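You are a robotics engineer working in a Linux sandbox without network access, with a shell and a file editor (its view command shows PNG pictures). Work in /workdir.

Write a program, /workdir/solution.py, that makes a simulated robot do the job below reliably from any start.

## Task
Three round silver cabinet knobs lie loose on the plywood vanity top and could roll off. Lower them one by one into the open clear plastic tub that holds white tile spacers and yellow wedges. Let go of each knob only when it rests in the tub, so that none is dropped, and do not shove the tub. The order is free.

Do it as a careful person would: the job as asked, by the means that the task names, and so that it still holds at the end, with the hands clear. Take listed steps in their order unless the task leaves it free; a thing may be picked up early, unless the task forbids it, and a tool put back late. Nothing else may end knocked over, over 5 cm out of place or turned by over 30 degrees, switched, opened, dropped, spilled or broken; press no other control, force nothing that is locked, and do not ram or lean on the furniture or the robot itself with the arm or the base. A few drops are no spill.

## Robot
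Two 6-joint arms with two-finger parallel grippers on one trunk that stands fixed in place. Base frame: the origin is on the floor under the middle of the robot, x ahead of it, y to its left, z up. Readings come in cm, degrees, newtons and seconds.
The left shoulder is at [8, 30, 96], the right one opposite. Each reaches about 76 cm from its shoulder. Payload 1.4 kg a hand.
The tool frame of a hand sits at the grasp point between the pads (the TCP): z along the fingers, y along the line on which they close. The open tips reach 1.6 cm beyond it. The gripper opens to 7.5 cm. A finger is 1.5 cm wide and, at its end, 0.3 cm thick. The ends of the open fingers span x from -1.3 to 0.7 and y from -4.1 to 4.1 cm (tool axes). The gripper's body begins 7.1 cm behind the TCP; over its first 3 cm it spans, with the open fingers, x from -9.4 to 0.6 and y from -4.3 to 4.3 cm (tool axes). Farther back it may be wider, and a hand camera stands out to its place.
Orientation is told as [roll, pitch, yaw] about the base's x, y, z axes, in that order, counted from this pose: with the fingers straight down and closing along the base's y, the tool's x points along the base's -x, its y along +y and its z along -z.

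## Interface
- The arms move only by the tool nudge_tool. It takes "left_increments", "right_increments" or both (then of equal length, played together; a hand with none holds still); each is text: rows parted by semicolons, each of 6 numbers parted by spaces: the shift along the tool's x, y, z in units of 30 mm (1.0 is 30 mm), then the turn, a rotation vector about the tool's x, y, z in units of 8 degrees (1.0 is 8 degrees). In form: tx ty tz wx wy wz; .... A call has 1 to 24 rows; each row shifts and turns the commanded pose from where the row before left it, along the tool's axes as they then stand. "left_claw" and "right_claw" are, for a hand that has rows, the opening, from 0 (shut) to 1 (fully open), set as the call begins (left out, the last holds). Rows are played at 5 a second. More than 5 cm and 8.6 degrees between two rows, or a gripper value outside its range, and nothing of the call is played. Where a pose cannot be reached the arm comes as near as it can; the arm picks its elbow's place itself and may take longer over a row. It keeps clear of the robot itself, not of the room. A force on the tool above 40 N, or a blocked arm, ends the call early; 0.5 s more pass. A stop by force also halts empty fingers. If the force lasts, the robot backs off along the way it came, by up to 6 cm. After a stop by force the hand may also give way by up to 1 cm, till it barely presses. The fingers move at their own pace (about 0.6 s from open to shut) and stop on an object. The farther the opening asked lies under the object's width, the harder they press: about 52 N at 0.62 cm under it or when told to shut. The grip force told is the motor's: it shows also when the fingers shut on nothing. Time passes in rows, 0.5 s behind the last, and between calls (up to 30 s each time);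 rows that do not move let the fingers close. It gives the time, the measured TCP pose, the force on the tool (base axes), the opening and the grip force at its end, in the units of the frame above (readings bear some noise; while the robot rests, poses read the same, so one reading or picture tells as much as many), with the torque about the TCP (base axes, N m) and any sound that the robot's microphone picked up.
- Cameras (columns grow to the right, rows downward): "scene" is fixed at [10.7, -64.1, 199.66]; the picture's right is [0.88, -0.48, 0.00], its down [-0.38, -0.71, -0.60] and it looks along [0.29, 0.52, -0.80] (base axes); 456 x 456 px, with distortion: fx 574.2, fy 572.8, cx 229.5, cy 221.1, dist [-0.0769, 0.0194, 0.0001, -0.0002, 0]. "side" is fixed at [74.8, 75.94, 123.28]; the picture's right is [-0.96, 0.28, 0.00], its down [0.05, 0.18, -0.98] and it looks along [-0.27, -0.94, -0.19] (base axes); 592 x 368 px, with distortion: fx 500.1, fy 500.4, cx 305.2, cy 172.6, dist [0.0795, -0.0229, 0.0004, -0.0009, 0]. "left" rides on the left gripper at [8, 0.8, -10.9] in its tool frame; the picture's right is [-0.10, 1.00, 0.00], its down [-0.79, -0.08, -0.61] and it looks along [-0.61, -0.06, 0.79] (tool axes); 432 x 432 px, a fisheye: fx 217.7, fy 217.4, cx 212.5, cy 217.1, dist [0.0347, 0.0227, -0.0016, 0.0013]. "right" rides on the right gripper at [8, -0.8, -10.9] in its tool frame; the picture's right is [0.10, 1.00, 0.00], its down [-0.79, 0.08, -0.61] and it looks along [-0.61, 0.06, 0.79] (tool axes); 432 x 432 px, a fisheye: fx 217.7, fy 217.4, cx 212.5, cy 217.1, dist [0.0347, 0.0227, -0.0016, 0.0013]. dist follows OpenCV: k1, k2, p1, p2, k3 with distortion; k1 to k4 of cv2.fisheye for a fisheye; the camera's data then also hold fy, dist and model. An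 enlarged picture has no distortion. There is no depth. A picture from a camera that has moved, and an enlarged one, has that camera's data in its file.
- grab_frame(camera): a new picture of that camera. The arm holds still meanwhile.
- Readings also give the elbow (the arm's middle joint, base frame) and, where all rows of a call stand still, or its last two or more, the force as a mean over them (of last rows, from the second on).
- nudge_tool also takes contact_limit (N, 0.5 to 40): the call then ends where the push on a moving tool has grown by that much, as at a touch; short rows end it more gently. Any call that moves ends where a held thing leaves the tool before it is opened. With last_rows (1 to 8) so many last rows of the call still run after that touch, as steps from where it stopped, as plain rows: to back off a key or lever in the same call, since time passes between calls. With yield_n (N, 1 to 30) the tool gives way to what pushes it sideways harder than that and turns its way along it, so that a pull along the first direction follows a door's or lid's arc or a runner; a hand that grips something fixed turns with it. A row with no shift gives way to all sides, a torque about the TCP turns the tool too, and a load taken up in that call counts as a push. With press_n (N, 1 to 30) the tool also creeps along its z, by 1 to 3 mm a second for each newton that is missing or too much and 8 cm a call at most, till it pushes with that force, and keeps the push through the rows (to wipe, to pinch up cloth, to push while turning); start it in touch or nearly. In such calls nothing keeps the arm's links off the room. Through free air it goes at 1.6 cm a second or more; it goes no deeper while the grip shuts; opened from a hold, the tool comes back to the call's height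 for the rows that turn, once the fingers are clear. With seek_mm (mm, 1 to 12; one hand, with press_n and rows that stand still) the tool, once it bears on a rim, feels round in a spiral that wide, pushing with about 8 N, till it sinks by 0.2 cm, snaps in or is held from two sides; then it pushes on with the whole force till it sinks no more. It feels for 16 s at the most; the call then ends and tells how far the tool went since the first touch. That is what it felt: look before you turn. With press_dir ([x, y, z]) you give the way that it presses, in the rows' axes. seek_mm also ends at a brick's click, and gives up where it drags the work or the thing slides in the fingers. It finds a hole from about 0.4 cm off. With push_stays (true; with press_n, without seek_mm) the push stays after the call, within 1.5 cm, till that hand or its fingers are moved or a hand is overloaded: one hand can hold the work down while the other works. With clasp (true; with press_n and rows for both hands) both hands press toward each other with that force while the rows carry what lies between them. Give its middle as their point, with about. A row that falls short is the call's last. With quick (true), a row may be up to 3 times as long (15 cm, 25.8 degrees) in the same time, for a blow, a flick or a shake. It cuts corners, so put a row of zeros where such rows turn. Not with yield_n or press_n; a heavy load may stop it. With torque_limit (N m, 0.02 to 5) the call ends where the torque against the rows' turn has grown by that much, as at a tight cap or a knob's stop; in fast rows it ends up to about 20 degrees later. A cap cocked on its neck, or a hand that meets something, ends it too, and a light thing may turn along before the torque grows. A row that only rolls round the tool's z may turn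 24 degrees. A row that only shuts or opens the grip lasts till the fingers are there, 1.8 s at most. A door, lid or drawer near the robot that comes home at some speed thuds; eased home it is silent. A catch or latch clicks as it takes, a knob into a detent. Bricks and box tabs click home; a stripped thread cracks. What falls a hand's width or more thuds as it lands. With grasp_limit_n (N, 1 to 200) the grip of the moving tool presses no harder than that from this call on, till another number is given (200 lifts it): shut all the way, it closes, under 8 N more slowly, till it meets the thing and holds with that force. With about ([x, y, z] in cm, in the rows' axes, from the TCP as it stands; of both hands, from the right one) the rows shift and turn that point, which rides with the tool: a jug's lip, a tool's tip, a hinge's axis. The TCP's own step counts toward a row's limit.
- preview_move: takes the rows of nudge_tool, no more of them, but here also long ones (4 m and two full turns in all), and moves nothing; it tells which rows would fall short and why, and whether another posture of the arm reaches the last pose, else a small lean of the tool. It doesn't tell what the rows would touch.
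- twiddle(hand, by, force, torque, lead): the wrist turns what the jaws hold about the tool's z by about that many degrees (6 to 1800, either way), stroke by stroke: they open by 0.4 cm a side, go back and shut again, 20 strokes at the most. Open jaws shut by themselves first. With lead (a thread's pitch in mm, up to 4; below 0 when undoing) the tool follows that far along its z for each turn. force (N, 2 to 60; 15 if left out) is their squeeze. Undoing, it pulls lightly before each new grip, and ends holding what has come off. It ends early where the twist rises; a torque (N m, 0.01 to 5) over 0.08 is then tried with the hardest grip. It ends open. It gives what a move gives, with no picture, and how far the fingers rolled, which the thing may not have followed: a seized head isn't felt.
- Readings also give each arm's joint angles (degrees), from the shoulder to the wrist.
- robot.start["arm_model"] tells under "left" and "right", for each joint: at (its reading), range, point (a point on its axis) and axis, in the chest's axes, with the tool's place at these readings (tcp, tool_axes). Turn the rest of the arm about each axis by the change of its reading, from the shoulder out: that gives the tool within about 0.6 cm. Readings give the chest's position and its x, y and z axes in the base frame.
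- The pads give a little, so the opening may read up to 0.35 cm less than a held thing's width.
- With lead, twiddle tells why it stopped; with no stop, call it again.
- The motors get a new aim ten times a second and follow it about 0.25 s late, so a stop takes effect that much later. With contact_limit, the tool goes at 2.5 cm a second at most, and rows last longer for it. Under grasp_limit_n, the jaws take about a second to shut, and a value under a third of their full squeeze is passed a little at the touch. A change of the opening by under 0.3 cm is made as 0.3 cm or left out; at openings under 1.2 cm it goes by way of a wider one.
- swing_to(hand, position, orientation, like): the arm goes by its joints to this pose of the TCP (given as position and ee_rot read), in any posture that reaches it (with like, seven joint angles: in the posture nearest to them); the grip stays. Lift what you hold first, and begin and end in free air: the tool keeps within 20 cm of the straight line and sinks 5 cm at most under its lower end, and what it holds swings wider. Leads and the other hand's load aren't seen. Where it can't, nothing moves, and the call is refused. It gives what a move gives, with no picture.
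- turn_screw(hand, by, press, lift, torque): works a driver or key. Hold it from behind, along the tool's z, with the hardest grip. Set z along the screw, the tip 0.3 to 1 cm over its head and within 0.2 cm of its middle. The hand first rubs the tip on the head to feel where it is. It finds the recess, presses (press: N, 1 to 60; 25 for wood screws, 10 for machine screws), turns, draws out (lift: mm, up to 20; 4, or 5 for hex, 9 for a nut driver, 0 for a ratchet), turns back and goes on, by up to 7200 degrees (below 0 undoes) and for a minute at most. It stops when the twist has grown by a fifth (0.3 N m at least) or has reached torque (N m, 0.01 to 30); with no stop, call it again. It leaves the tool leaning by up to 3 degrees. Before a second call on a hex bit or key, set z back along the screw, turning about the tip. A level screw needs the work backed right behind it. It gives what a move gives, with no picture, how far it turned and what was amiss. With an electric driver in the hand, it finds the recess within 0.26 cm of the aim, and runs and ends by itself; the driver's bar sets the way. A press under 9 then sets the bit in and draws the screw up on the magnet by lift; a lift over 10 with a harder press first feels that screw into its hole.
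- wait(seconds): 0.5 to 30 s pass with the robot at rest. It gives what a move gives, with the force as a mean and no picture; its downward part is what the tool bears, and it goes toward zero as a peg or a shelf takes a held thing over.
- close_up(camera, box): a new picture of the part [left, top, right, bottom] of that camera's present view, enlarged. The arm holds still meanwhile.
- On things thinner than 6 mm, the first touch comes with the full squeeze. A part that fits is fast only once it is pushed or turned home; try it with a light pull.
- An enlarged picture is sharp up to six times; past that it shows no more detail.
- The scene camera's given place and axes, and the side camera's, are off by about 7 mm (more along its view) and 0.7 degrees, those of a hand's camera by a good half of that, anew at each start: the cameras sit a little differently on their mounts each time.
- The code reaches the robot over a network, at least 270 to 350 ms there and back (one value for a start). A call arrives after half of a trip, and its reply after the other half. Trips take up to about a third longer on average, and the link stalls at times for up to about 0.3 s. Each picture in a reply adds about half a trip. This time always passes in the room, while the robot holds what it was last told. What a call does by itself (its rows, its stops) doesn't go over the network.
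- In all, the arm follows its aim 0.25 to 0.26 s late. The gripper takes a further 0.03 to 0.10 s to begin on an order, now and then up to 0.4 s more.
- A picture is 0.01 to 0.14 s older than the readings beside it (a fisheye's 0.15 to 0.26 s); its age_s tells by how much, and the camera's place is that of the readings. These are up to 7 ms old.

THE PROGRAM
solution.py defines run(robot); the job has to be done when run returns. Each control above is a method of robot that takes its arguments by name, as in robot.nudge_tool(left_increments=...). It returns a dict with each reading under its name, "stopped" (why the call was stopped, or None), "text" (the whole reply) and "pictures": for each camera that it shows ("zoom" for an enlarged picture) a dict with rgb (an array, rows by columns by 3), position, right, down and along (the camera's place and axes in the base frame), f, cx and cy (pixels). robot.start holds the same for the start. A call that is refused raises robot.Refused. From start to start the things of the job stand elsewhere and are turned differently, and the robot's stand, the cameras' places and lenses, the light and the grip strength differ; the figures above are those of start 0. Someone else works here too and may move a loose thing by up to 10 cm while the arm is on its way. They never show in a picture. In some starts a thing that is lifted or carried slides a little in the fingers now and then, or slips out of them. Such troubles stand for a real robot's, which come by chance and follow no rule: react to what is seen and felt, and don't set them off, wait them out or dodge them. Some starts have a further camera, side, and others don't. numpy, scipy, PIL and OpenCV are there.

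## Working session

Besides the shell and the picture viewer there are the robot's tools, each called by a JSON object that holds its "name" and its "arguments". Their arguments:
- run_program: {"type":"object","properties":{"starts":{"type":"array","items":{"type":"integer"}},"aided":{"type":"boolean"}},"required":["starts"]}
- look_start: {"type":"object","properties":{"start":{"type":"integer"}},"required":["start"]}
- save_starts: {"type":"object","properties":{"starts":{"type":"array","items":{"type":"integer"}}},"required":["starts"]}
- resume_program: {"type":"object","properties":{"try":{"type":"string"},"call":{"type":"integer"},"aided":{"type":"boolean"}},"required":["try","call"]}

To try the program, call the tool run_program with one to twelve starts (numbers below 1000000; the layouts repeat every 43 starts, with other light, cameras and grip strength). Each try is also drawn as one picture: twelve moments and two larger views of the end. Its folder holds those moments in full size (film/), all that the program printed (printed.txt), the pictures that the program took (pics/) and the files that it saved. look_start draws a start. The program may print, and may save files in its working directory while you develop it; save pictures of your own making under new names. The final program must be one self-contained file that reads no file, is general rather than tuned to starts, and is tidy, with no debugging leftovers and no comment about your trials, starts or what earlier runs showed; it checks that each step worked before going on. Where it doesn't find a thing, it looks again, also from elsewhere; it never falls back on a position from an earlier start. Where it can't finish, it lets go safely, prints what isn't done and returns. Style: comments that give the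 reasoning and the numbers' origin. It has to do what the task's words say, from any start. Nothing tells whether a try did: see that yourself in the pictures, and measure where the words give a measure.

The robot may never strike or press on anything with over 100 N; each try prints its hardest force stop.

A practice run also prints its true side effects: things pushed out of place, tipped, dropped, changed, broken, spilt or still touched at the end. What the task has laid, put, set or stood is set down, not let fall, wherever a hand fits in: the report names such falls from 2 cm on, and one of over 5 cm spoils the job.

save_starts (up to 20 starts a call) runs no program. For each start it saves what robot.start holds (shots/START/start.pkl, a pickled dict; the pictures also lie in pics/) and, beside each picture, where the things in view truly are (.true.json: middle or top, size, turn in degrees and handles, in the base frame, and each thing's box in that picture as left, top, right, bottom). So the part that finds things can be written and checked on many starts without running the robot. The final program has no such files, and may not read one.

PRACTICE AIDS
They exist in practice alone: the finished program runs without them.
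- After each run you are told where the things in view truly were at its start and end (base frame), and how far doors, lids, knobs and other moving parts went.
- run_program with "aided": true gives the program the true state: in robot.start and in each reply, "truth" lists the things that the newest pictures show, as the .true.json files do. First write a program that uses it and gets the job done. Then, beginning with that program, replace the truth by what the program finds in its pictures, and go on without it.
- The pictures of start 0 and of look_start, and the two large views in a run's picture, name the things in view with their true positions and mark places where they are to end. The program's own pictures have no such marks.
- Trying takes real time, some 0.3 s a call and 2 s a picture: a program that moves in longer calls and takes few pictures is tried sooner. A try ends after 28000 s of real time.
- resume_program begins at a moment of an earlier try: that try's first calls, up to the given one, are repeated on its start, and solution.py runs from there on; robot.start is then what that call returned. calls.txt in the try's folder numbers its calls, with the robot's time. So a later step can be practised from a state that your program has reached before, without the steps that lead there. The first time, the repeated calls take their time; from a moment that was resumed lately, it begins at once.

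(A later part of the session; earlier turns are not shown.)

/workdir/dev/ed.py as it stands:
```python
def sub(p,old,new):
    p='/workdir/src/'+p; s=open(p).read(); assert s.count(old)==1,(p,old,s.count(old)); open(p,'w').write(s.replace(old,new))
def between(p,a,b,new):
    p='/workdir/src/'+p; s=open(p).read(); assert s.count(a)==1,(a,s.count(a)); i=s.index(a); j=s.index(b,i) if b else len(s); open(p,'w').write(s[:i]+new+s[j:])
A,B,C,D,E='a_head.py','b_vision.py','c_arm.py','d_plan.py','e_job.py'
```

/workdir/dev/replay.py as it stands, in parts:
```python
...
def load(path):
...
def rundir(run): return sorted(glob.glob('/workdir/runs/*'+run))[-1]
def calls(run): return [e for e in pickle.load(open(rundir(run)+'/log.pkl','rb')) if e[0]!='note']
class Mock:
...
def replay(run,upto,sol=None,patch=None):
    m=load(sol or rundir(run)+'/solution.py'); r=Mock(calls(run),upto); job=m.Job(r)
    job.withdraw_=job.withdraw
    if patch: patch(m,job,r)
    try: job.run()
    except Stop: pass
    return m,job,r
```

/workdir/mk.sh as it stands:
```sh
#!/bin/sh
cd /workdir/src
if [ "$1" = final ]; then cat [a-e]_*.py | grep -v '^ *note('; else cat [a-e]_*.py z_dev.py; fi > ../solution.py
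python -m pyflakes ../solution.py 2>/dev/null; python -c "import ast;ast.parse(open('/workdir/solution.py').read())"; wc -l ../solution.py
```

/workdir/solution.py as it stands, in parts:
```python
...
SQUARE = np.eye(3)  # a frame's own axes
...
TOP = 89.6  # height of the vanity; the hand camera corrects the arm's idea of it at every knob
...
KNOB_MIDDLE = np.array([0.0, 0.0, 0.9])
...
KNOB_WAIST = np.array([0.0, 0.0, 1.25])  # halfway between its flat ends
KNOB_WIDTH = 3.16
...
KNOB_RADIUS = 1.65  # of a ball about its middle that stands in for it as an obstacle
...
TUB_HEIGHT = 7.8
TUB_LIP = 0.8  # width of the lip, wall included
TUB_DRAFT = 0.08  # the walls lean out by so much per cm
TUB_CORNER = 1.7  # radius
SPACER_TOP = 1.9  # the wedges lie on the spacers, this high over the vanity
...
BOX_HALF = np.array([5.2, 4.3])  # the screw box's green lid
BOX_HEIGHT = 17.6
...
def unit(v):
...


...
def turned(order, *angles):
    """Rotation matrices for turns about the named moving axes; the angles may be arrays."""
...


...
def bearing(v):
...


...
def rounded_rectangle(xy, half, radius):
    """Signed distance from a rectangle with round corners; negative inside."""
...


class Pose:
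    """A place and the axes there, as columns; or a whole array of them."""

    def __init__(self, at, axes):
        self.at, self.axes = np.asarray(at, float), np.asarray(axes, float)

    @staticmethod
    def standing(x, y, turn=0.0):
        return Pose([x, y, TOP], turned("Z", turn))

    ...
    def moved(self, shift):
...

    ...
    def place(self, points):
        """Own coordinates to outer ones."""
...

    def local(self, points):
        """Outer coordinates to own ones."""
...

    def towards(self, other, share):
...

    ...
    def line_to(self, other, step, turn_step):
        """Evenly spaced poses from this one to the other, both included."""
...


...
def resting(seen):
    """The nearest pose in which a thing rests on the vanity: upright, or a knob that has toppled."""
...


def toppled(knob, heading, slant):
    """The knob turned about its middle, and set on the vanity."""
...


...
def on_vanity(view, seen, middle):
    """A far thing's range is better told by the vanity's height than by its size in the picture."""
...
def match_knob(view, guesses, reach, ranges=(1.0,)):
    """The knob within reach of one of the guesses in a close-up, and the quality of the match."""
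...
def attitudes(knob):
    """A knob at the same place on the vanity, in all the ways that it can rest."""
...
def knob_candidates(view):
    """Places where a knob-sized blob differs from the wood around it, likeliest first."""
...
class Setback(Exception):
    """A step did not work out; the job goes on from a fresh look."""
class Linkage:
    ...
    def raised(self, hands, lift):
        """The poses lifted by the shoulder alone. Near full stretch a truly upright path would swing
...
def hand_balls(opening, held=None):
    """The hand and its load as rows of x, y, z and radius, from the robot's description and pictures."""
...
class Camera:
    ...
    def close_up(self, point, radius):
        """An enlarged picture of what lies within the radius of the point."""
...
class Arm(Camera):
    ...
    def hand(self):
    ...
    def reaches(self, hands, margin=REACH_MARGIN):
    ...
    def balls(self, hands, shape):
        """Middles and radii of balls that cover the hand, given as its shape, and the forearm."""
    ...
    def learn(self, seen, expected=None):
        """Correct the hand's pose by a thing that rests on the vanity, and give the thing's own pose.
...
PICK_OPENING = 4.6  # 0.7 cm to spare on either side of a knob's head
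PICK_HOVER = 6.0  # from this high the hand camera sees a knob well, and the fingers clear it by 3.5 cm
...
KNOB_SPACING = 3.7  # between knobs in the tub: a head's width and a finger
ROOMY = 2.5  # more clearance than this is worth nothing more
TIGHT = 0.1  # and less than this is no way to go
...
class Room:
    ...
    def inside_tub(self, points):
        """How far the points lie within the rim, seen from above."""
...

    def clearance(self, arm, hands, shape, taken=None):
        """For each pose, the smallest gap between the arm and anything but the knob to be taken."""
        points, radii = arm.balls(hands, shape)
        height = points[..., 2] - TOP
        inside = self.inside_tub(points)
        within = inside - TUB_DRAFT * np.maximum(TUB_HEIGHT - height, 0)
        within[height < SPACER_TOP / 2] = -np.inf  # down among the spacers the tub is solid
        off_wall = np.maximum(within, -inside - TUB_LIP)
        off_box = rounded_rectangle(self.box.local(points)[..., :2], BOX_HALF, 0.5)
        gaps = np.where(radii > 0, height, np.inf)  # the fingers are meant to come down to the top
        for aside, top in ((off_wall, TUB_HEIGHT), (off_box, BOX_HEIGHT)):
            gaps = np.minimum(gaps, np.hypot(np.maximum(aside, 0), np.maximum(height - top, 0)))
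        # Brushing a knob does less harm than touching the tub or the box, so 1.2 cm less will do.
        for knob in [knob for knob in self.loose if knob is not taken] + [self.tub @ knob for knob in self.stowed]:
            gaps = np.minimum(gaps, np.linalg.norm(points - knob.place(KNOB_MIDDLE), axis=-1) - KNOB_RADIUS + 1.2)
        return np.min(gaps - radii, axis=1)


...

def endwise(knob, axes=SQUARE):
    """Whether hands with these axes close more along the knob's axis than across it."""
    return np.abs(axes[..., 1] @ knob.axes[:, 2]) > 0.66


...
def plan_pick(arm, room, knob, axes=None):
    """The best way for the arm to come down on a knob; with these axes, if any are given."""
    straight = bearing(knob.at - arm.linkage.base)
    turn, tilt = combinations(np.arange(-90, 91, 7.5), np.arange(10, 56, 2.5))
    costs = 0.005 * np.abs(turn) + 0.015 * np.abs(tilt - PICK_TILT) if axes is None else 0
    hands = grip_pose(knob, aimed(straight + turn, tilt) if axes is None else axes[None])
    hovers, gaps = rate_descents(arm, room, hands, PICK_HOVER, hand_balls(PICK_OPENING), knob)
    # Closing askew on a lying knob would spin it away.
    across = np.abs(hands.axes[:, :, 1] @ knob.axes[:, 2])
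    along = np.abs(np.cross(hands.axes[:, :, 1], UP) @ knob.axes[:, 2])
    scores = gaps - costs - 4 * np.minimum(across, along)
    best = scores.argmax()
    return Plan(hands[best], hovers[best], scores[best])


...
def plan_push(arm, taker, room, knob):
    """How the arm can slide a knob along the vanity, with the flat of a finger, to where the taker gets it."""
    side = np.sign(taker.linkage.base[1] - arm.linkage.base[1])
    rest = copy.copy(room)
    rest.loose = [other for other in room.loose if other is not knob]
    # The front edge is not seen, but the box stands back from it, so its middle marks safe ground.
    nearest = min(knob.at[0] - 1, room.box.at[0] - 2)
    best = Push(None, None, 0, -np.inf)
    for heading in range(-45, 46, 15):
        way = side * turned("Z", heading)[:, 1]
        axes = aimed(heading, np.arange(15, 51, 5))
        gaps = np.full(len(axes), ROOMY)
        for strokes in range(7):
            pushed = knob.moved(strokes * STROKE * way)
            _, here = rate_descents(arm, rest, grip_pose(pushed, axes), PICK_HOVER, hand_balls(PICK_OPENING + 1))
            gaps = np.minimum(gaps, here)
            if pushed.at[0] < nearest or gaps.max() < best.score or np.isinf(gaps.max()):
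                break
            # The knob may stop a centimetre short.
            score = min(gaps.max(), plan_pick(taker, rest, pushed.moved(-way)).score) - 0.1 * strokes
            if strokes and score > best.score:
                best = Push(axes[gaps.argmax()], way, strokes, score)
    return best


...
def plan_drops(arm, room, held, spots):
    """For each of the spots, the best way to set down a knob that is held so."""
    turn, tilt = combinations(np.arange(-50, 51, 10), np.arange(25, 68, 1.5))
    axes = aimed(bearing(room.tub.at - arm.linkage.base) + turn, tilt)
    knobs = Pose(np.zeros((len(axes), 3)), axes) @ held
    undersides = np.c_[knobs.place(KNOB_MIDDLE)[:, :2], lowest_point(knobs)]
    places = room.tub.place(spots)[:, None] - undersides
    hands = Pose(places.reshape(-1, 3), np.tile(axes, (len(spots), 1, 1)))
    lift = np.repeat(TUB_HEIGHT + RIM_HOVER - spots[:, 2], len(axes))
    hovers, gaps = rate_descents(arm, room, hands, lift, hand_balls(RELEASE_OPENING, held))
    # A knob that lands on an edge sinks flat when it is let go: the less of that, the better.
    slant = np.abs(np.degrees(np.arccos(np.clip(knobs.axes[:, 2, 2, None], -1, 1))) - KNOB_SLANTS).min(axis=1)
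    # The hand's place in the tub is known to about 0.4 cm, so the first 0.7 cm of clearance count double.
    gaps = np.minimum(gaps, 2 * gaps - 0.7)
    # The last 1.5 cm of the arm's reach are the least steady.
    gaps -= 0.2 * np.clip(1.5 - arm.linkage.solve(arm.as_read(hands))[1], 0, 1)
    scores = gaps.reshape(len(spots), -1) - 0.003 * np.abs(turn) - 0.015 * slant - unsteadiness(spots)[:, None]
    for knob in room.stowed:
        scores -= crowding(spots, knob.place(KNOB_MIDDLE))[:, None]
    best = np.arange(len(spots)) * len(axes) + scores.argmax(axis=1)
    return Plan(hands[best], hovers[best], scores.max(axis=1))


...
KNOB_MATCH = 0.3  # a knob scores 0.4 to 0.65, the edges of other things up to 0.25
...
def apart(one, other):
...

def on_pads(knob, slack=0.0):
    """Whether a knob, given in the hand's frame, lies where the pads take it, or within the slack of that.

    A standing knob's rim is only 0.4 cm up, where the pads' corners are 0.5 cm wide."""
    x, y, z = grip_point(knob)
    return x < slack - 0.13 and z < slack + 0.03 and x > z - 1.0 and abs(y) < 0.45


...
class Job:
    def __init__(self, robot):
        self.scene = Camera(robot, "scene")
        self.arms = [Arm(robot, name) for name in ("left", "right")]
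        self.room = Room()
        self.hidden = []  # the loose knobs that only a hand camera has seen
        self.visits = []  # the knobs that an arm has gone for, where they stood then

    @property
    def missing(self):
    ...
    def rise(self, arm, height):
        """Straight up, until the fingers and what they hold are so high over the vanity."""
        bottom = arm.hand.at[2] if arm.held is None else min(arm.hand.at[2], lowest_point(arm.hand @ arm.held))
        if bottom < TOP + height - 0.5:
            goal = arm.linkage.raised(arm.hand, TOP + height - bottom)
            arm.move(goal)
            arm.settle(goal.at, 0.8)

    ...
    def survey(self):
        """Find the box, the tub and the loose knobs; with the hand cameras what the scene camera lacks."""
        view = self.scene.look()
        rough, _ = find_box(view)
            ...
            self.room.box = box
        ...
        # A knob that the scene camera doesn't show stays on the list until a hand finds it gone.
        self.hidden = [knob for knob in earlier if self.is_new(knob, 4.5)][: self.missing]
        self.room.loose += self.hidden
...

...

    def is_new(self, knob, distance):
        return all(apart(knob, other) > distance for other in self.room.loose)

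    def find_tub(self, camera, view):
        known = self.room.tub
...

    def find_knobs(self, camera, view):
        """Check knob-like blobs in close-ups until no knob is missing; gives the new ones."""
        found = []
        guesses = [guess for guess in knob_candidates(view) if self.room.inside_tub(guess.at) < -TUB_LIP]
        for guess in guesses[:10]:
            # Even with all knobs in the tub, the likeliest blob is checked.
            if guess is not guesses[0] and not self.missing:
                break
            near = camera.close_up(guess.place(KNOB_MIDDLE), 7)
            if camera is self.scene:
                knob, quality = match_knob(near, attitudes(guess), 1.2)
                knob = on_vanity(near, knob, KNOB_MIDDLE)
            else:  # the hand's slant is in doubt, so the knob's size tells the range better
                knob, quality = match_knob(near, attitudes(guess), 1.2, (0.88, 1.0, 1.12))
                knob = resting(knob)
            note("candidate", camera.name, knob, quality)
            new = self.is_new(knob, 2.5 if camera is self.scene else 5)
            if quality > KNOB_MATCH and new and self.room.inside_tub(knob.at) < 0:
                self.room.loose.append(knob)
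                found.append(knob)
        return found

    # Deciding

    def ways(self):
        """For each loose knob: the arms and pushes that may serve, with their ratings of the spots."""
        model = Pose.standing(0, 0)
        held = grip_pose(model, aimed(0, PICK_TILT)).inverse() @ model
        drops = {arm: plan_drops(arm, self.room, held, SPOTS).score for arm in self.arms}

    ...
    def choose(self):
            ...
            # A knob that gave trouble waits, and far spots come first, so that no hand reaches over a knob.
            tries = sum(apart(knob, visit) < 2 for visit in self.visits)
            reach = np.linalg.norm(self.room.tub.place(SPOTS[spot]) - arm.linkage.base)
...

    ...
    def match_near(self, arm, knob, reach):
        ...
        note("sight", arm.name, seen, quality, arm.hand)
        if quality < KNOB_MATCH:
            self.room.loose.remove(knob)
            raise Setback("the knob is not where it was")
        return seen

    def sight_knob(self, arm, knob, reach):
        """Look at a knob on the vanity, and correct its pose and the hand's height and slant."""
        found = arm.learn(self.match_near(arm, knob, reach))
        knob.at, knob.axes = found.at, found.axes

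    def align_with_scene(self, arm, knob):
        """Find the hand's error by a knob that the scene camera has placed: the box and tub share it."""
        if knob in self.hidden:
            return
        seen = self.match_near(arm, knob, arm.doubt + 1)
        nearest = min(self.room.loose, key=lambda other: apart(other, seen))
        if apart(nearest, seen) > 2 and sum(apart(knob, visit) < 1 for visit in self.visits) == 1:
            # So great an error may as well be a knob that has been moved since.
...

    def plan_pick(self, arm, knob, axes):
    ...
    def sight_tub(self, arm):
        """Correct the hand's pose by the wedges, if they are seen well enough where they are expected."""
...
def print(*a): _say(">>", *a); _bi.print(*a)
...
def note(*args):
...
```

View /workdir/v/a.png

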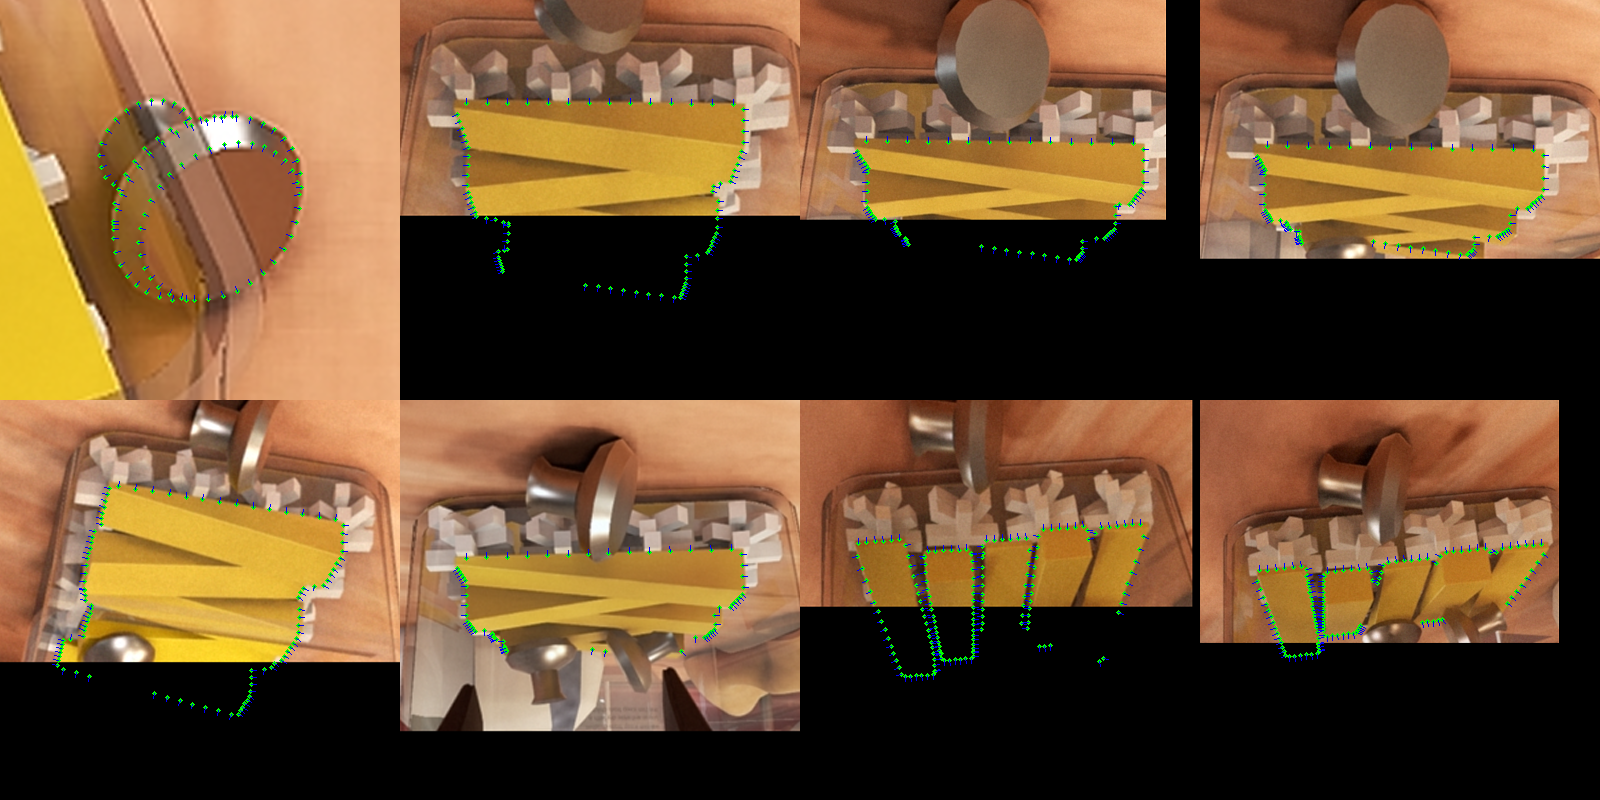

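```bash
cd /workdir; rm -rf src_v3; cp -r src src_v3; cd dev; python - <<'E'
from ed import *
sub(A,'''TUB_LIP = 0.8  # width of the lip, wall included
''','''TUB_WALL = 0.25
TUB_LIP = 0.8  # width of the lip, wall included
''')
sub(A,'''class Pose:
''','''def way_out(distance, point, wanted):
    """The shortest shift that takes the point at least so far from a thing, given as its distance function."""
    here = distance(point)
    return max(wanted - here, 0) * unit(distance(point + 0.01 * SQUARE) - here)


class Pose:
''')
sub(D,'''ROOMY = 2.5 ''','''BERTH = 2.7  # so far from the tub's lip and the box a knob can be lifted with a centimetre to spare
ROOMY = 2.5 ''')
between(D,'''    def clearance(self, arm''','''def endwise''','''    def off_tub(self, points):
        return -self.inside_tub(points) - TUB_LIP

    def off_box(self, points):
        return rounded_rectangle(self.box.local(points)[..., :2], BOX_HALF, 0.5)

    def berth(self, point):
        """The shift that takes a point beside the tub or the box to where a hand can go straight up."""
        if self.tub is None or self.inside_tub(point) > 0:
            return np.zeros(3)
        return way_out(self.off_tub, point, BERTH) + way_out(self.off_box, point, BERTH)

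    def around(self, knob):
        """The room as it is taken to be when that knob is fetched.

        A knob that touches a wall leaves the fingers next to no room, and the errors of measurement
        would often leave none. So walls count as at least half a centimetre off the knob."""
        room, middle = copy.copy(self), knob.place(KNOB_WAIST)
        room.loose = [other for other in self.loose if other is not knob]
        wanted = KNOB_WIDTH / 2 + 0.5
        overhang = TUB_LIP - TUB_WALL + TUB_DRAFT * (TUB_HEIGHT - 1)
        room.tub = self.tub.moved(-way_out(self.off_tub, middle, wanted - overhang))
        room.box = self.box.moved(-way_out(self.off_box, middle, wanted))
        return room

    def clearance(self, arm, hands, shape):
        """For each pose, the smallest gap between the arm and anything else."""
        points, radii = arm.balls(hands, shape)
        height = points[..., 2] - TOP
        inside = self.inside_tub(points) - TUB_DRAFT * np.maximum(TUB_HEIGHT - height, 0)
        thickness = np.interp(TUB_HEIGHT - height - radii, [1, 2.5], [TUB_LIP, TUB_WALL])
        # Down among the spacers the tub is solid.
        off_wall = np.maximum(np.where(height < SPACER_TOP / 2, -np.inf, inside), -inside - thickness)
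        gaps = np.where(radii > 0, height, np.inf)  # the fingers are meant to come down to the top
        for aside, top in ((off_wall, TUB_HEIGHT), (self.off_box(points), BOX_HEIGHT)):
            gaps = np.minimum(gaps, np.hypot(np.maximum(aside, 0), np.maximum(height - top, 0)))
        # Brushing a knob does less harm than touching the tub or the box, so 1.2 cm less will do.
        for knob in self.loose + [self.tub @ knob for knob in self.stowed]:
            gaps = np.minimum(gaps, np.linalg.norm(points - knob.place(KNOB_MIDDLE), axis=-1) - KNOB_RADIUS + 1.2)
        return np.min(gaps - radii, axis=1)


def rate_descents(arm, room, hands, lift, shape, aside=0.0):
    """For each pose a hover above it, and the worth of the clearance on the way down; -inf if there is none."""
    hovers = arm.linkage.raised(hands, lift).moved(aside)
    usable = arm.reaches(hands) & arm.reaches(hovers)
    gaps = np.where(usable, ROOMY, -np.inf)
    for share in (0, 0.3, 0.65, 1):
        usable &= gaps > TIGHT
        if usable.any():
            on_the_way = hands[usable].towards(hovers[usable], share)
            gaps[usable] = np.minimum(gaps[usable], room.clearance(arm, on_the_way, shape))
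    # The hand's place is known to about 0.4 cm, so the first 0.7 cm of clearance count double.
    return hovers, np.where(gaps > TIGHT, np.minimum(gaps, 2 * gaps - 0.7), -np.inf)


''')
sub(D,'''    hovers, gaps = rate_descents(arm, room, hands, PICK_HOVER, hand_balls(PICK_OPENING), knob)
''','''    aside = room.berth(knob.place(KNOB_WAIST))
    hovers, gaps = rate_descents(arm, room.around(knob), hands, PICK_HOVER, hand_balls(PICK_OPENING), aside)
''')
sub(D,"scores = gaps - costs - 4 * np.minimum(across, along)","scores = gaps - costs - 6 * np.minimum(across, along) ** 2")
sub(D,'''    rest = copy.copy(room)
    rest.loose = [other for other in room.loose if other is not knob]
''','''    rest = room.around(knob)
''')
sub(D,'''    # The hand's place in the tub is known to about 0.4 cm, so the first 0.7 cm of clearance count double.
    gaps = np.minimum(gaps, 2 * gaps - 0.7)
''','')
sub(E,'''        """Straight up, until the fingers and what they hold are so high over the vanity."""''',
'''        """Up, and away from a wall next to them, until the fingers and their load are so high over the vanity."""''')
sub(E,"goal = arm.linkage.raised(arm.hand, TOP + height - bottom)","goal = arm.linkage.raised(arm.hand, TOP + height - bottom).moved(self.room.berth(arm.hand.at))")
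sub(E,'''        self.visits = []  # the knobs that an arm has gone for, where they stood then
''','''        self.visits = []  # the knobs that an arm has gone for, where they stood then
        self.misses = []  # those of them that it did not find there
''')
between(E,'''    def find_knobs(''','''    # Deciding''','''    def find_knobs(self, camera, view):
        """Check knob-like blobs in close-ups until no knob is missing; gives the new ones."""
        found = []
        guesses = [guess for guess in knob_candidates(view) if self.room.inside_tub(guess.at) < 0]
        for rank, guess in enumerate(guesses):
            # Even with all knobs in the tub, the likeliest blob is checked.
            if rank and not self.missing:
                break
            # A knob that has rolled up to the tub mirrors it and merges with it, so it ranks and scores lower.
            beside_tub = self.room.off_tub(guess.at) < BERTH
            if rank >= 10 and not beside_tub:
                continue
            near = camera.close_up(guess.place(KNOB_MIDDLE), 7)
            if camera is self.scene:
                knob, quality = match_knob(near, attitudes(guess), 1.2)
                knob = on_vanity(near, knob, KNOB_MIDDLE)
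            else:  # the hand's slant is in doubt, so the knob's size tells the range better
                knob, quality = match_knob(near, attitudes(guess), 1.2, (0.88, 1.0, 1.12))
                knob = resting(knob)
            note("candidate", camera.name, knob, quality)
            matches = quality > KNOB_MATCH + (-0.03 if beside_tub else 0.03)
            new = self.is_new(knob, 2.5 if camera is self.scene else 5) and count_near(knob, self.misses, 1.5) < 2
            if matches and new and self.room.inside_tub(knob.place(KNOB_WAIST)) < 0:
                self.room.loose.append(knob)
                found.append(knob)
        return found

''')
sub(E,'''def on_pads(''','''def count_near(knob, others, distance):
    return sum(apart(knob, other) < distance for other in others)


def on_pads(''')
sub(E,'''    def is_new(self, knob, distance):
        return all(apart(knob, other) > distance for other in self.room.loose)

''','')
sub(E,"self.is_new(knob, 4.5)]","not count_near(knob, self.room.loose, 4.5)]")
sub(E,"            new = self.is_new(knob, 2.5 if camera is self.scene else 5) and count_near(knob, self.misses, 1.5) < 2\n            if matches and new and self.room.inside_tub(knob.place(KNOB_WAIST)) < 0:",
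"""            known = count_near(knob, self.room.loose, 2.5 if camera is self.scene else 5)
            refuted = count_near(knob, self.misses, 1.5) >= 2
            if matches and not known and not refuted and self.room.inside_tub(knob.place(KNOB_WAIST)) < 0:""")
sub(E,"tries = sum(apart(knob, visit) < 2 for visit in self.visits)","tries = count_near(knob, self.visits, 2)")
sub(E,"sum(apart(knob, visit) < 1 for visit in self.visits) == 1","count_near(knob, self.visits, 1) == 1")
sub(E,'''        if quality < KNOB_MATCH:
            self.room.loose.remove(knob)
            raise Setback("the knob is not where it was")
        return seen
''','''        if quality < KNOB_MATCH:
            self.miss(knob)
        return seen

    def miss(self, knob):
        self.room.loose.remove(knob)
        self.misses.append(self.visits[-1])
        raise Setback("the knob is not where it was")
''')
sub(E,'''        found = arm.learn(self.match_near(arm, knob, reach))
''','''        seen = self.match_near(arm, knob, reach)
        if self.room.inside_tub(seen.place(KNOB_WAIST)) > 1 + arm.doubt:  # it shows through the wall
            self.miss(knob)
        found = arm.learn(seen)
''')
sub(E,'''        """Find the hand's error by a knob that the scene camera has placed: the box and tub share it."""
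        if knob in self.hidden:
            return
''','''        """Find the hand's error by the tub, if that is near, or else by a knob that the scene camera has placed."""
        if (self.room.off_tub(knob.at) < BERTH + 1 and self.sight_tub(arm)) or knob in self.hidden:
            return
''')
E
cd ..; ./mk.sh; cd dev; cat > w1.py <<'E'
"""near-wall planning: feasibility and true clearance"""
from replay import *
m,job,r=replay(sys.argv[1],int(sys.argv[2]),sol=rundir(sys.argv[1])+'/solution.py')
m2=load('/workdir/solution.py'); j=m2.Job(Mock(calls(sys.argv[1]),0)); P=lambda p:m2.Pose(p.at,p.axes)
j.room.tub,j.room.box=P(job.room.tub),P(job.room.box); room=j.room
print('tub',room.tub.at,m2.bearing(room.tub.axes[:,0]),'box',room.box.at)
for ang in range(90,271,22):
    d=m2.turned('Z',ang)[:,0]; s=np.linspace(5,15,200); p=room.tub.at+s[:,None]*d
    p=p[np.argmin(np.abs(room.inside_tub(p)+1.3))]; nrm=m2.bearing(m2.way_out(room.off_tub,p,5))
    out=[]
    for way in [(0,0)]+[(nrm+h,110.6) for h in (0,30,45,60,90,135,180)]:
        k=m2.toppled(m2.Pose.standing(*p[:2]),*way); k=k.moved((p-k.place(m2.KNOB_RIM))*[1,1,0])
        room.loose=[k]
        plans=[(m2.plan_pick(a,room,k),a) for a in j.arms]; pl,a=max(plans,key=lambda x:x[0].score)
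        if np.isfinite(pl.score):
            room.loose=[]; g=room.clearance(a,pl.hand.line_to(pl.hover,0.5,4),m2.hand_balls(4.6)).min()
            z=pl.hand.axes[:,2]; c=abs(pl.hand.axes[:,1]@k.axes[:,2])/.936
            out.append('%s h%+3.0f t%.0f sk%2.0f g%.1f s%+.1f'%(a.name[0],(m2.bearing(z)-nrm)%360-180,np.degrees(np.arccos(-z[2])),np.degrees(np.arcsin(min(c,1))),g,pl.score))
        else: out.append('%-26s'%'-')
    print(ang,'n%4.0f'%nrm,' | '.join(out))
E
python w1.py 028_start18 20; python w1.py 028_start13 24
```

```text
1675 ../solution.py
tub [59.71  1.85 89.6 ] 110.81110342705442 box [ 49.  -21.   89.6]
90 n 111 l h -4 t50 sk 0 g0.4 s+0.4 | l h -4 t53 sk 4 g0.4 s-0.3 | l h +4 t53 sk26 g0.2 s-1.7 | l h -4 t50 sk49 g0.7 s-2.1 | l h -3 t50 sk63 g0.5 s-1.1 | l h -3 t50 sk87 g0.1 s-0.0 | l h-11 t50 sk34 g0.0 s-1.4 | l h -3 t48 sk 3 g0.1 s+0.9
112 n 111 l h +2 t50 sk 0 g0.3 s+0.4 | l h +2 t53 sk 2 g0.4 s-0.4 | l h +2 t52 sk28 g0.3 s-1.6 | l h-13 t53 sk58 g0.2 s-2.3 | l h -6 t50 sk66 g0.3 s-1.2 | l h +2 t50 sk88 g0.1 s+0.1 | l h-13 t53 sk32 g0.0 s-1.4 | l h +2 t50 sk 2 g0.1 s+0.9
134 n 111 l h +7 t50 sk 0 g0.3 s+0.4 | l h -1 t52 sk 1 g0.4 s-0.4 | l h +7 t53 sk23 g0.3 s-1.3 | l h -1 t50 sk46 g0.8 s-2.2 | l h -0 t50 sk60 g0.6 s-0.9 | l h +7 t50 sk83 g0.6 s+0.6 | l h+22 t52 sk67 g0.0 s-1.4 | l h -0 t48 sk 0 g0.0 s+0.9
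156 n 146 l h +5 t45 sk 0 g1.6 s+1.8 | l h -2 t48 sk 2 g1.6 s+1.4 | l h+13 t47 sk17 g1.3 s+0.7 | l h+28 t50 sk17 g0.6 s-0.1 | l h-17 t50 sk77 g0.8 s+0.3 | l h+13 t45 sk77 g1.8 s+1.6 | l h+28 t47 sk73 g0.6 s+0.7 | l h -2 t45 sk 2 g1.4 s+2.3
178 n-159 r h -7 t48 sk 0 g0.6 s+0.7 | r h -7 t50 sk 7 g0.7 s+0.4 | r h +0 t52 sk30 g0.4 s-1.4 | r h -7 t50 sk52 g0.9 s-1.3 | r h -7 t50 sk67 g0.7 s-0.3 | r h +0 t50 sk90 g0.2 s+0.5 | r h-22 t50 sk23 g0.0 s-0.4 | r h -7 t48 sk 7 g0.5 s+1.3
200 n-159 r h -3 t50 sk 0 g0.2 s+0.4 | r h -4 t53 sk 4 g0.2 s-0.5 | r h +4 t53 sk26 g0.2 s-1.5 | r h -3 t50 sk48 g0.6 s-2.0 | r h -3 t50 sk63 g0.5 s-0.9 | r h -3 t50 sk87 g0.1 s+0.1 | r h-18 t53 sk27 g0.0 s-1.4 | r h +4 t50 sk 4 g0.0 s+1.0
222 n-159 r h +8 t48 sk 0 g0.5 s+0.7 | r h +8 t50 sk 8 g0.6 s+0.2 | r h +8 t50 sk22 g0.6 s-0.5 | r h +8 t50 sk37 g0.6 s-1.6 | r h +1 t50 sk59 g0.7 s-0.8 | r h +8 t48 sk82 g0.6 s+0.8 | r h+16 t48 sk61 g0.2 s-0.7 | r h +8 t48 sk 8 g0.4 s+1.2
244 n-110 -                          | -                          | -                          | -                          | -                          | -                          | -                          | -                         
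266 n -69 -                          | -                          | -                          | -                          | -                          | -                          | -                          | -                         
tub [64.46 -0.27 89.6 ] -58.2163292186 box [ 53.75 -23.75  89.6 ]
90 n 122 l h +1 t50 sk 0 g0.3 s+0.4 | l h -7 t53 sk 7 g0.6 s+0.1 | l h +1 t52 sk29 g0.4 s-1.6 | l h -7 t50 sk52 g1.0 s-1.4 | l h -6 t50 sk67 g1.0 s-0.2 | l h -6 t50 sk84 g0.7 s+0.5 | l h -6 t53 sk39 g0.6 s-1.9 | l h +1 t50 sk 1 g0.2 s+0.9
112 n 122 l h -2 t50 sk 0 g0.3 s+0.4 | l h -2 t53 sk 2 g0.3 s-0.5 | l h -2 t52 sk32 g0.3 s-1.9 | l h -2 t50 sk47 g0.7 s-2.1 | l h -2 t50 sk62 g0.5 s-1.0 | l h -1 t50 sk89 g0.2 s+0.3 | l h-16 t53 sk29 g0.0 s-1.5 | l h -2 t50 sk 2 g0.1 s+0.9
134 n 122 l h +3 t50 sk 0 g0.1 s+0.3 | l h +3 t53 sk 3 g0.2 s-0.6 | l h +3 t53 sk27 g0.2 s-1.7 | l h-12 t53 sk57 g0.3 s-2.2 | l h -4 t50 sk64 g0.4 s-1.1 | l h +4 t50 sk86 g0.1 s+0.1 | l h-11 t53 sk34 g0.0 s-1.5 | l h +4 t50 sk 4 g0.0 s+1.0
156 n 122 l h+15 t48 sk 0 g0.9 s+1.2 | l h +8 t50 sk 8 g0.7 s+0.4 | l h+15 t48 sk15 g0.9 s+0.4 | l h+23 t48 sk22 g0.7 s-0.2 | l h +0 t50 sk60 g0.7 s-0.9 | l h+16 t48 sk74 g1.0 s+0.8 | l h+31 t48 sk76 g0.7 s+0.7 | l h +8 t48 sk 8 g0.5 s+1.5
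178 n-164 l h-10 t45 sk 0 g1.2 s+1.4 | r h -6 t48 sk 6 g1.3 s+1.1 | r h +9 t53 sk21 g0.6 s-0.4 | l h-24 t50 sk69 g0.8 s-0.2 | l h-17 t50 sk77 g0.9 s+0.4 | r h +2 t48 sk88 g1.1 s+1.2 | l h-25 t50 sk20 g0.8 s+0.3 | r h -6 t45 sk 6 g1.1 s+2.0
200 n-148 r h -4 t50 sk 0 g0.2 s+0.5 | r h -4 t52 sk 4 g0.3 s-0.4 | r h +4 t52 sk26 g0.2 s-1.6 | r h-11 t53 sk56 g0.3 s-2.0 | r h -3 t50 sk63 g0.4 s-0.9 | r h -3 t50 sk87 g0.0 s+0.2 | r h-11 t50 sk34 g0.0 s-1.3 | r h -4 t50 sk 4 g0.1 s+1.1
222 n-148 r h +0 t50 sk 0 g0.4 s+0.6 | r h +0 t53 sk 0 g0.4 s-0.1 | r h +1 t53 sk29 g0.4 s-1.4 | r h -7 t50 sk52 g0.4 s-2.1 | r h +1 t50 sk59 g0.7 s-0.8 | r h +1 t50 sk90 g0.3 s+0.6 | r h-14 t53 sk31 g0.0 s-1.1 | r h +0 t48 sk 0 g0.0 s+1.1
244 n-138 r h-21 t53 sk 0 g0.0 s-0.6 | -                          | r h-21 t53 sk51 g0.2 s-2.6 | -                          | -                          | -                          | r h-29 t52 sk16 g0.0 s-1.1 | r h-21 t45 sk21 g0.0 s-0.8
266 n -60 -                          | -                          | -                          | -                          | -                          | -                          | -                          | -                         
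```

```bash
cd /workdir; ls; cat mk.sh; wc -l src/*.py; cat src/a_head.py
```

```text
dev
mk.sh
pics
runs
shots
solution.py
src
src_v1
src_v2
src_v3
start0
v
#!/bin/sh
cd /workdir/src
if [ "$1" = final ]; then cat [a-e]_*.py | grep -v '^ *note('; else cat [a-e]_*.py z_dev.py; fi > ../solution.py
python -m pyflakes ../solution.py 2>/dev/null; python -c "import ast;ast.parse(open('/workdir/solution.py').read())"; wc -l ../solution.py
  159 src/a_head.py
  454 src/b_vision.py
  264 src/c_arm.py
  261 src/d_plan.py
  499 src/e_job.py
   38 src/z_dev.py
 1675 total
"""Lower three loose cabinet knobs, one by one, into the tub of tile spacers and wedges.

The scene camera says roughly where the knobs, the tub and the tall screw box are. A planner picks
the arm, the grip and the spot in the tub that leave the most room. The hand's own camera then
guides the fingers, because it sits on the hand and so shares the arm's errors. A knob is let go
only after the wrist has felt it touch down on the wedges, at the height where they lie.

Units: cm and degrees, in the robot's base frame.
"""

import copy
import itertools
import math
from collections import namedtuple

import cv2
import numpy as np
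from scipy.ndimage import maximum_filter
from scipy.sparse.csgraph import dijkstra
from scipy.spatial.transform import Rotation

UP = np.array([0.0, 0.0, 1.0])
SQUARE = np.eye(3)  # a frame's own axes
DOWN = np.diag([-1.0, 1.0, -1.0])  # the tool's axes at ee_rot = 0
TIP = np.array([0.7, 0.0, 1.6])  # from the TCP to between the fingers' lowest corners: a hand's pose is told there
WIDEST = 7.5  # the gripper's full opening

KNOB_COUNT = 3
TOP = 89.6  # height of the vanity; the hand camera corrects the arm's idea of it at every knob
WORK_AREA = ((30.0, 80.0), (-45.0, 55.0))  # x and y of the part of the top that the arms can reach

# The things' measured shapes. A knob is a turned part: (radius, height) from its face to its stem.
KNOB_PROFILE = np.array([(1.35, 0), (1.58, 0.4), (1.38, 0.8), (0.595, 1.2), (0.595, 2.2), (0.79, 2.5)])
KNOB_MIDDLE = np.array([0.0, 0.0, 0.9])
KNOB_RIM = np.array([0.0, 0.0, 0.4])  # the middle of its widest ring
KNOB_WAIST = np.array([0.0, 0.0, 1.25])  # halfway between its flat ends
KNOB_WIDTH = 3.16
KNOB_SLANTS = (0, 110.6, 180)  # of its axis when it rests on its face, on its side and on its stem
KNOB_RADIUS = 1.65  # of a ball about its middle that stands in for it as an obstacle
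TUB_HALF = np.array([6.5, 7.25])  # inside the rim; x runs along the wedges
TUB_HEIGHT = 7.8
TUB_WALL = 0.25
TUB_LIP = 0.8  # width of the lip, wall included
TUB_DRAFT = 0.08  # the walls lean out by so much per cm
TUB_CORNER = 1.7  # radius
SPACER_TOP = 1.9  # the wedges lie on the spacers, this high over the vanity
WEDGE_HALF = np.array([4.5, 0.95])
WEDGE_ENDS = (0.25, 1.4)  # thickness at the thin and at the thick end
WEDGES = ((-0.45, -4.82, 0), (0.37, -2.4, 178), (0.0, 0.0, -2), (-0.37, 2.4, 180), (-0.25, 4.8, 1))  # x, y, turn
BOX_HALF = np.array([5.2, 4.3])  # the screw box's green lid
BOX_HEIGHT = 17.6


# ---------------------------------------------------------------------------------------- geometry


def unit(v):
    return v / np.linalg.norm(v, axis=-1, keepdims=True)


def dot(a, b):
    return np.sum(a * b, axis=-1)


def turned(order, *angles):
    """Rotation matrices for turns about the named moving axes; the angles may be arrays."""
    angles = np.stack(np.broadcast_arrays(*angles), axis=-1)
    rotations = Rotation.from_euler(order, angles.reshape(-1, len(order)), degrees=True)
    return rotations.as_matrix().reshape(angles.shape[:-1] + (3, 3))


def spun(rotation_vector):
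    return Rotation.from_rotvec(rotation_vector).as_matrix()


def aimed(heading, tilt):
    """A hand's axes when its fingers lean from straight down by the tilt, towards the heading."""
    return turned("ZY", heading, -tilt) @ DOWN


def limited(v, length):
    return v * min(1.0, length / (np.linalg.norm(v) + 1e-9))


def bearing(v):
    return math.degrees(math.atan2(v[1], v[0]))


def combinations(*values):
    """Every combination of the values, as one flat array for each argument."""
    return [a.ravel() for a in np.meshgrid(*values, indexing="ij")]


def rounded_rectangle(xy, half, radius):
    """Signed distance from a rectangle with round corners; negative inside."""
    d = np.abs(xy) - (half - radius)
    x, y = d[..., 0], d[..., 1]
    return np.hypot(np.maximum(x, 0), np.maximum(y, 0)) + np.minimum(np.maximum(x, y), 0) - radius


def way_out(distance, point, wanted):
    """The shortest shift that takes the point at least so far from a thing, given as its distance function."""
    here = distance(point)
    return max(wanted - here, 0) * unit(distance(point + 0.01 * SQUARE) - here)


class Pose:
    """A place and the axes there, as columns; or a whole array of them."""

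    def __init__(self, at, axes):
        self.at, self.axes = np.asarray(at, float), np.asarray(axes, float)

    @staticmethod
    def standing(x, y, turn=0.0):
        return Pose([x, y, TOP], turned("Z", turn))

    @staticmethod
    def stack(poses):
        return Pose([p.at for p in poses], [p.axes for p in poses])

    def __len__(self):
        return len(self.at)

    def __getitem__(self, index):
        return Pose(self.at[index], self.axes[index])

    def __matmul__(self, other):
        return Pose(self.at + (self.axes @ other.at[..., None])[..., 0], self.axes @ other.axes)

    def inverse(self):
        return Pose(-self.at @ self.axes, self.axes.T)

    def moved(self, shift):
        return Pose(self.at + shift, self.axes)

    def turned_about(self, pivot, rotation):
        return Pose(pivot + rotation @ (self.at - pivot), rotation @ self.axes)

    def place(self, points):
        """Own coordinates to outer ones."""
        if np.ndim(points) == 1:
            return self.at + self.axes @ points
        return self.at[..., None, :] + points @ np.swapaxes(self.axes, -1, -2)

    def local(self, points):
        """Outer coordinates to own ones."""
        return (points - self.at) @ self.axes

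    def towards(self, other, share):
        turn = Rotation.from_matrix(other.axes @ np.swapaxes(self.axes, -1, -2)).as_rotvec()
        return Pose(self.at + share * (other.at - self.at), spun(share * turn) @ self.axes)

    def angle_to(self, other):
        return np.degrees(np.arccos(np.clip((np.sum(self.axes * other.axes, axis=(-2, -1)) - 1) / 2, -1, 1)))

    def line_to(self, other, step, turn_step):
        """Evenly spaced poses from this one to the other, both included."""
        count = max(np.linalg.norm(other.at - self.at) / step, self.angle_to(other) / turn_step, 1)
        return self.towards(other, np.linspace(0, 1, math.ceil(count) + 1)[:, None])
```

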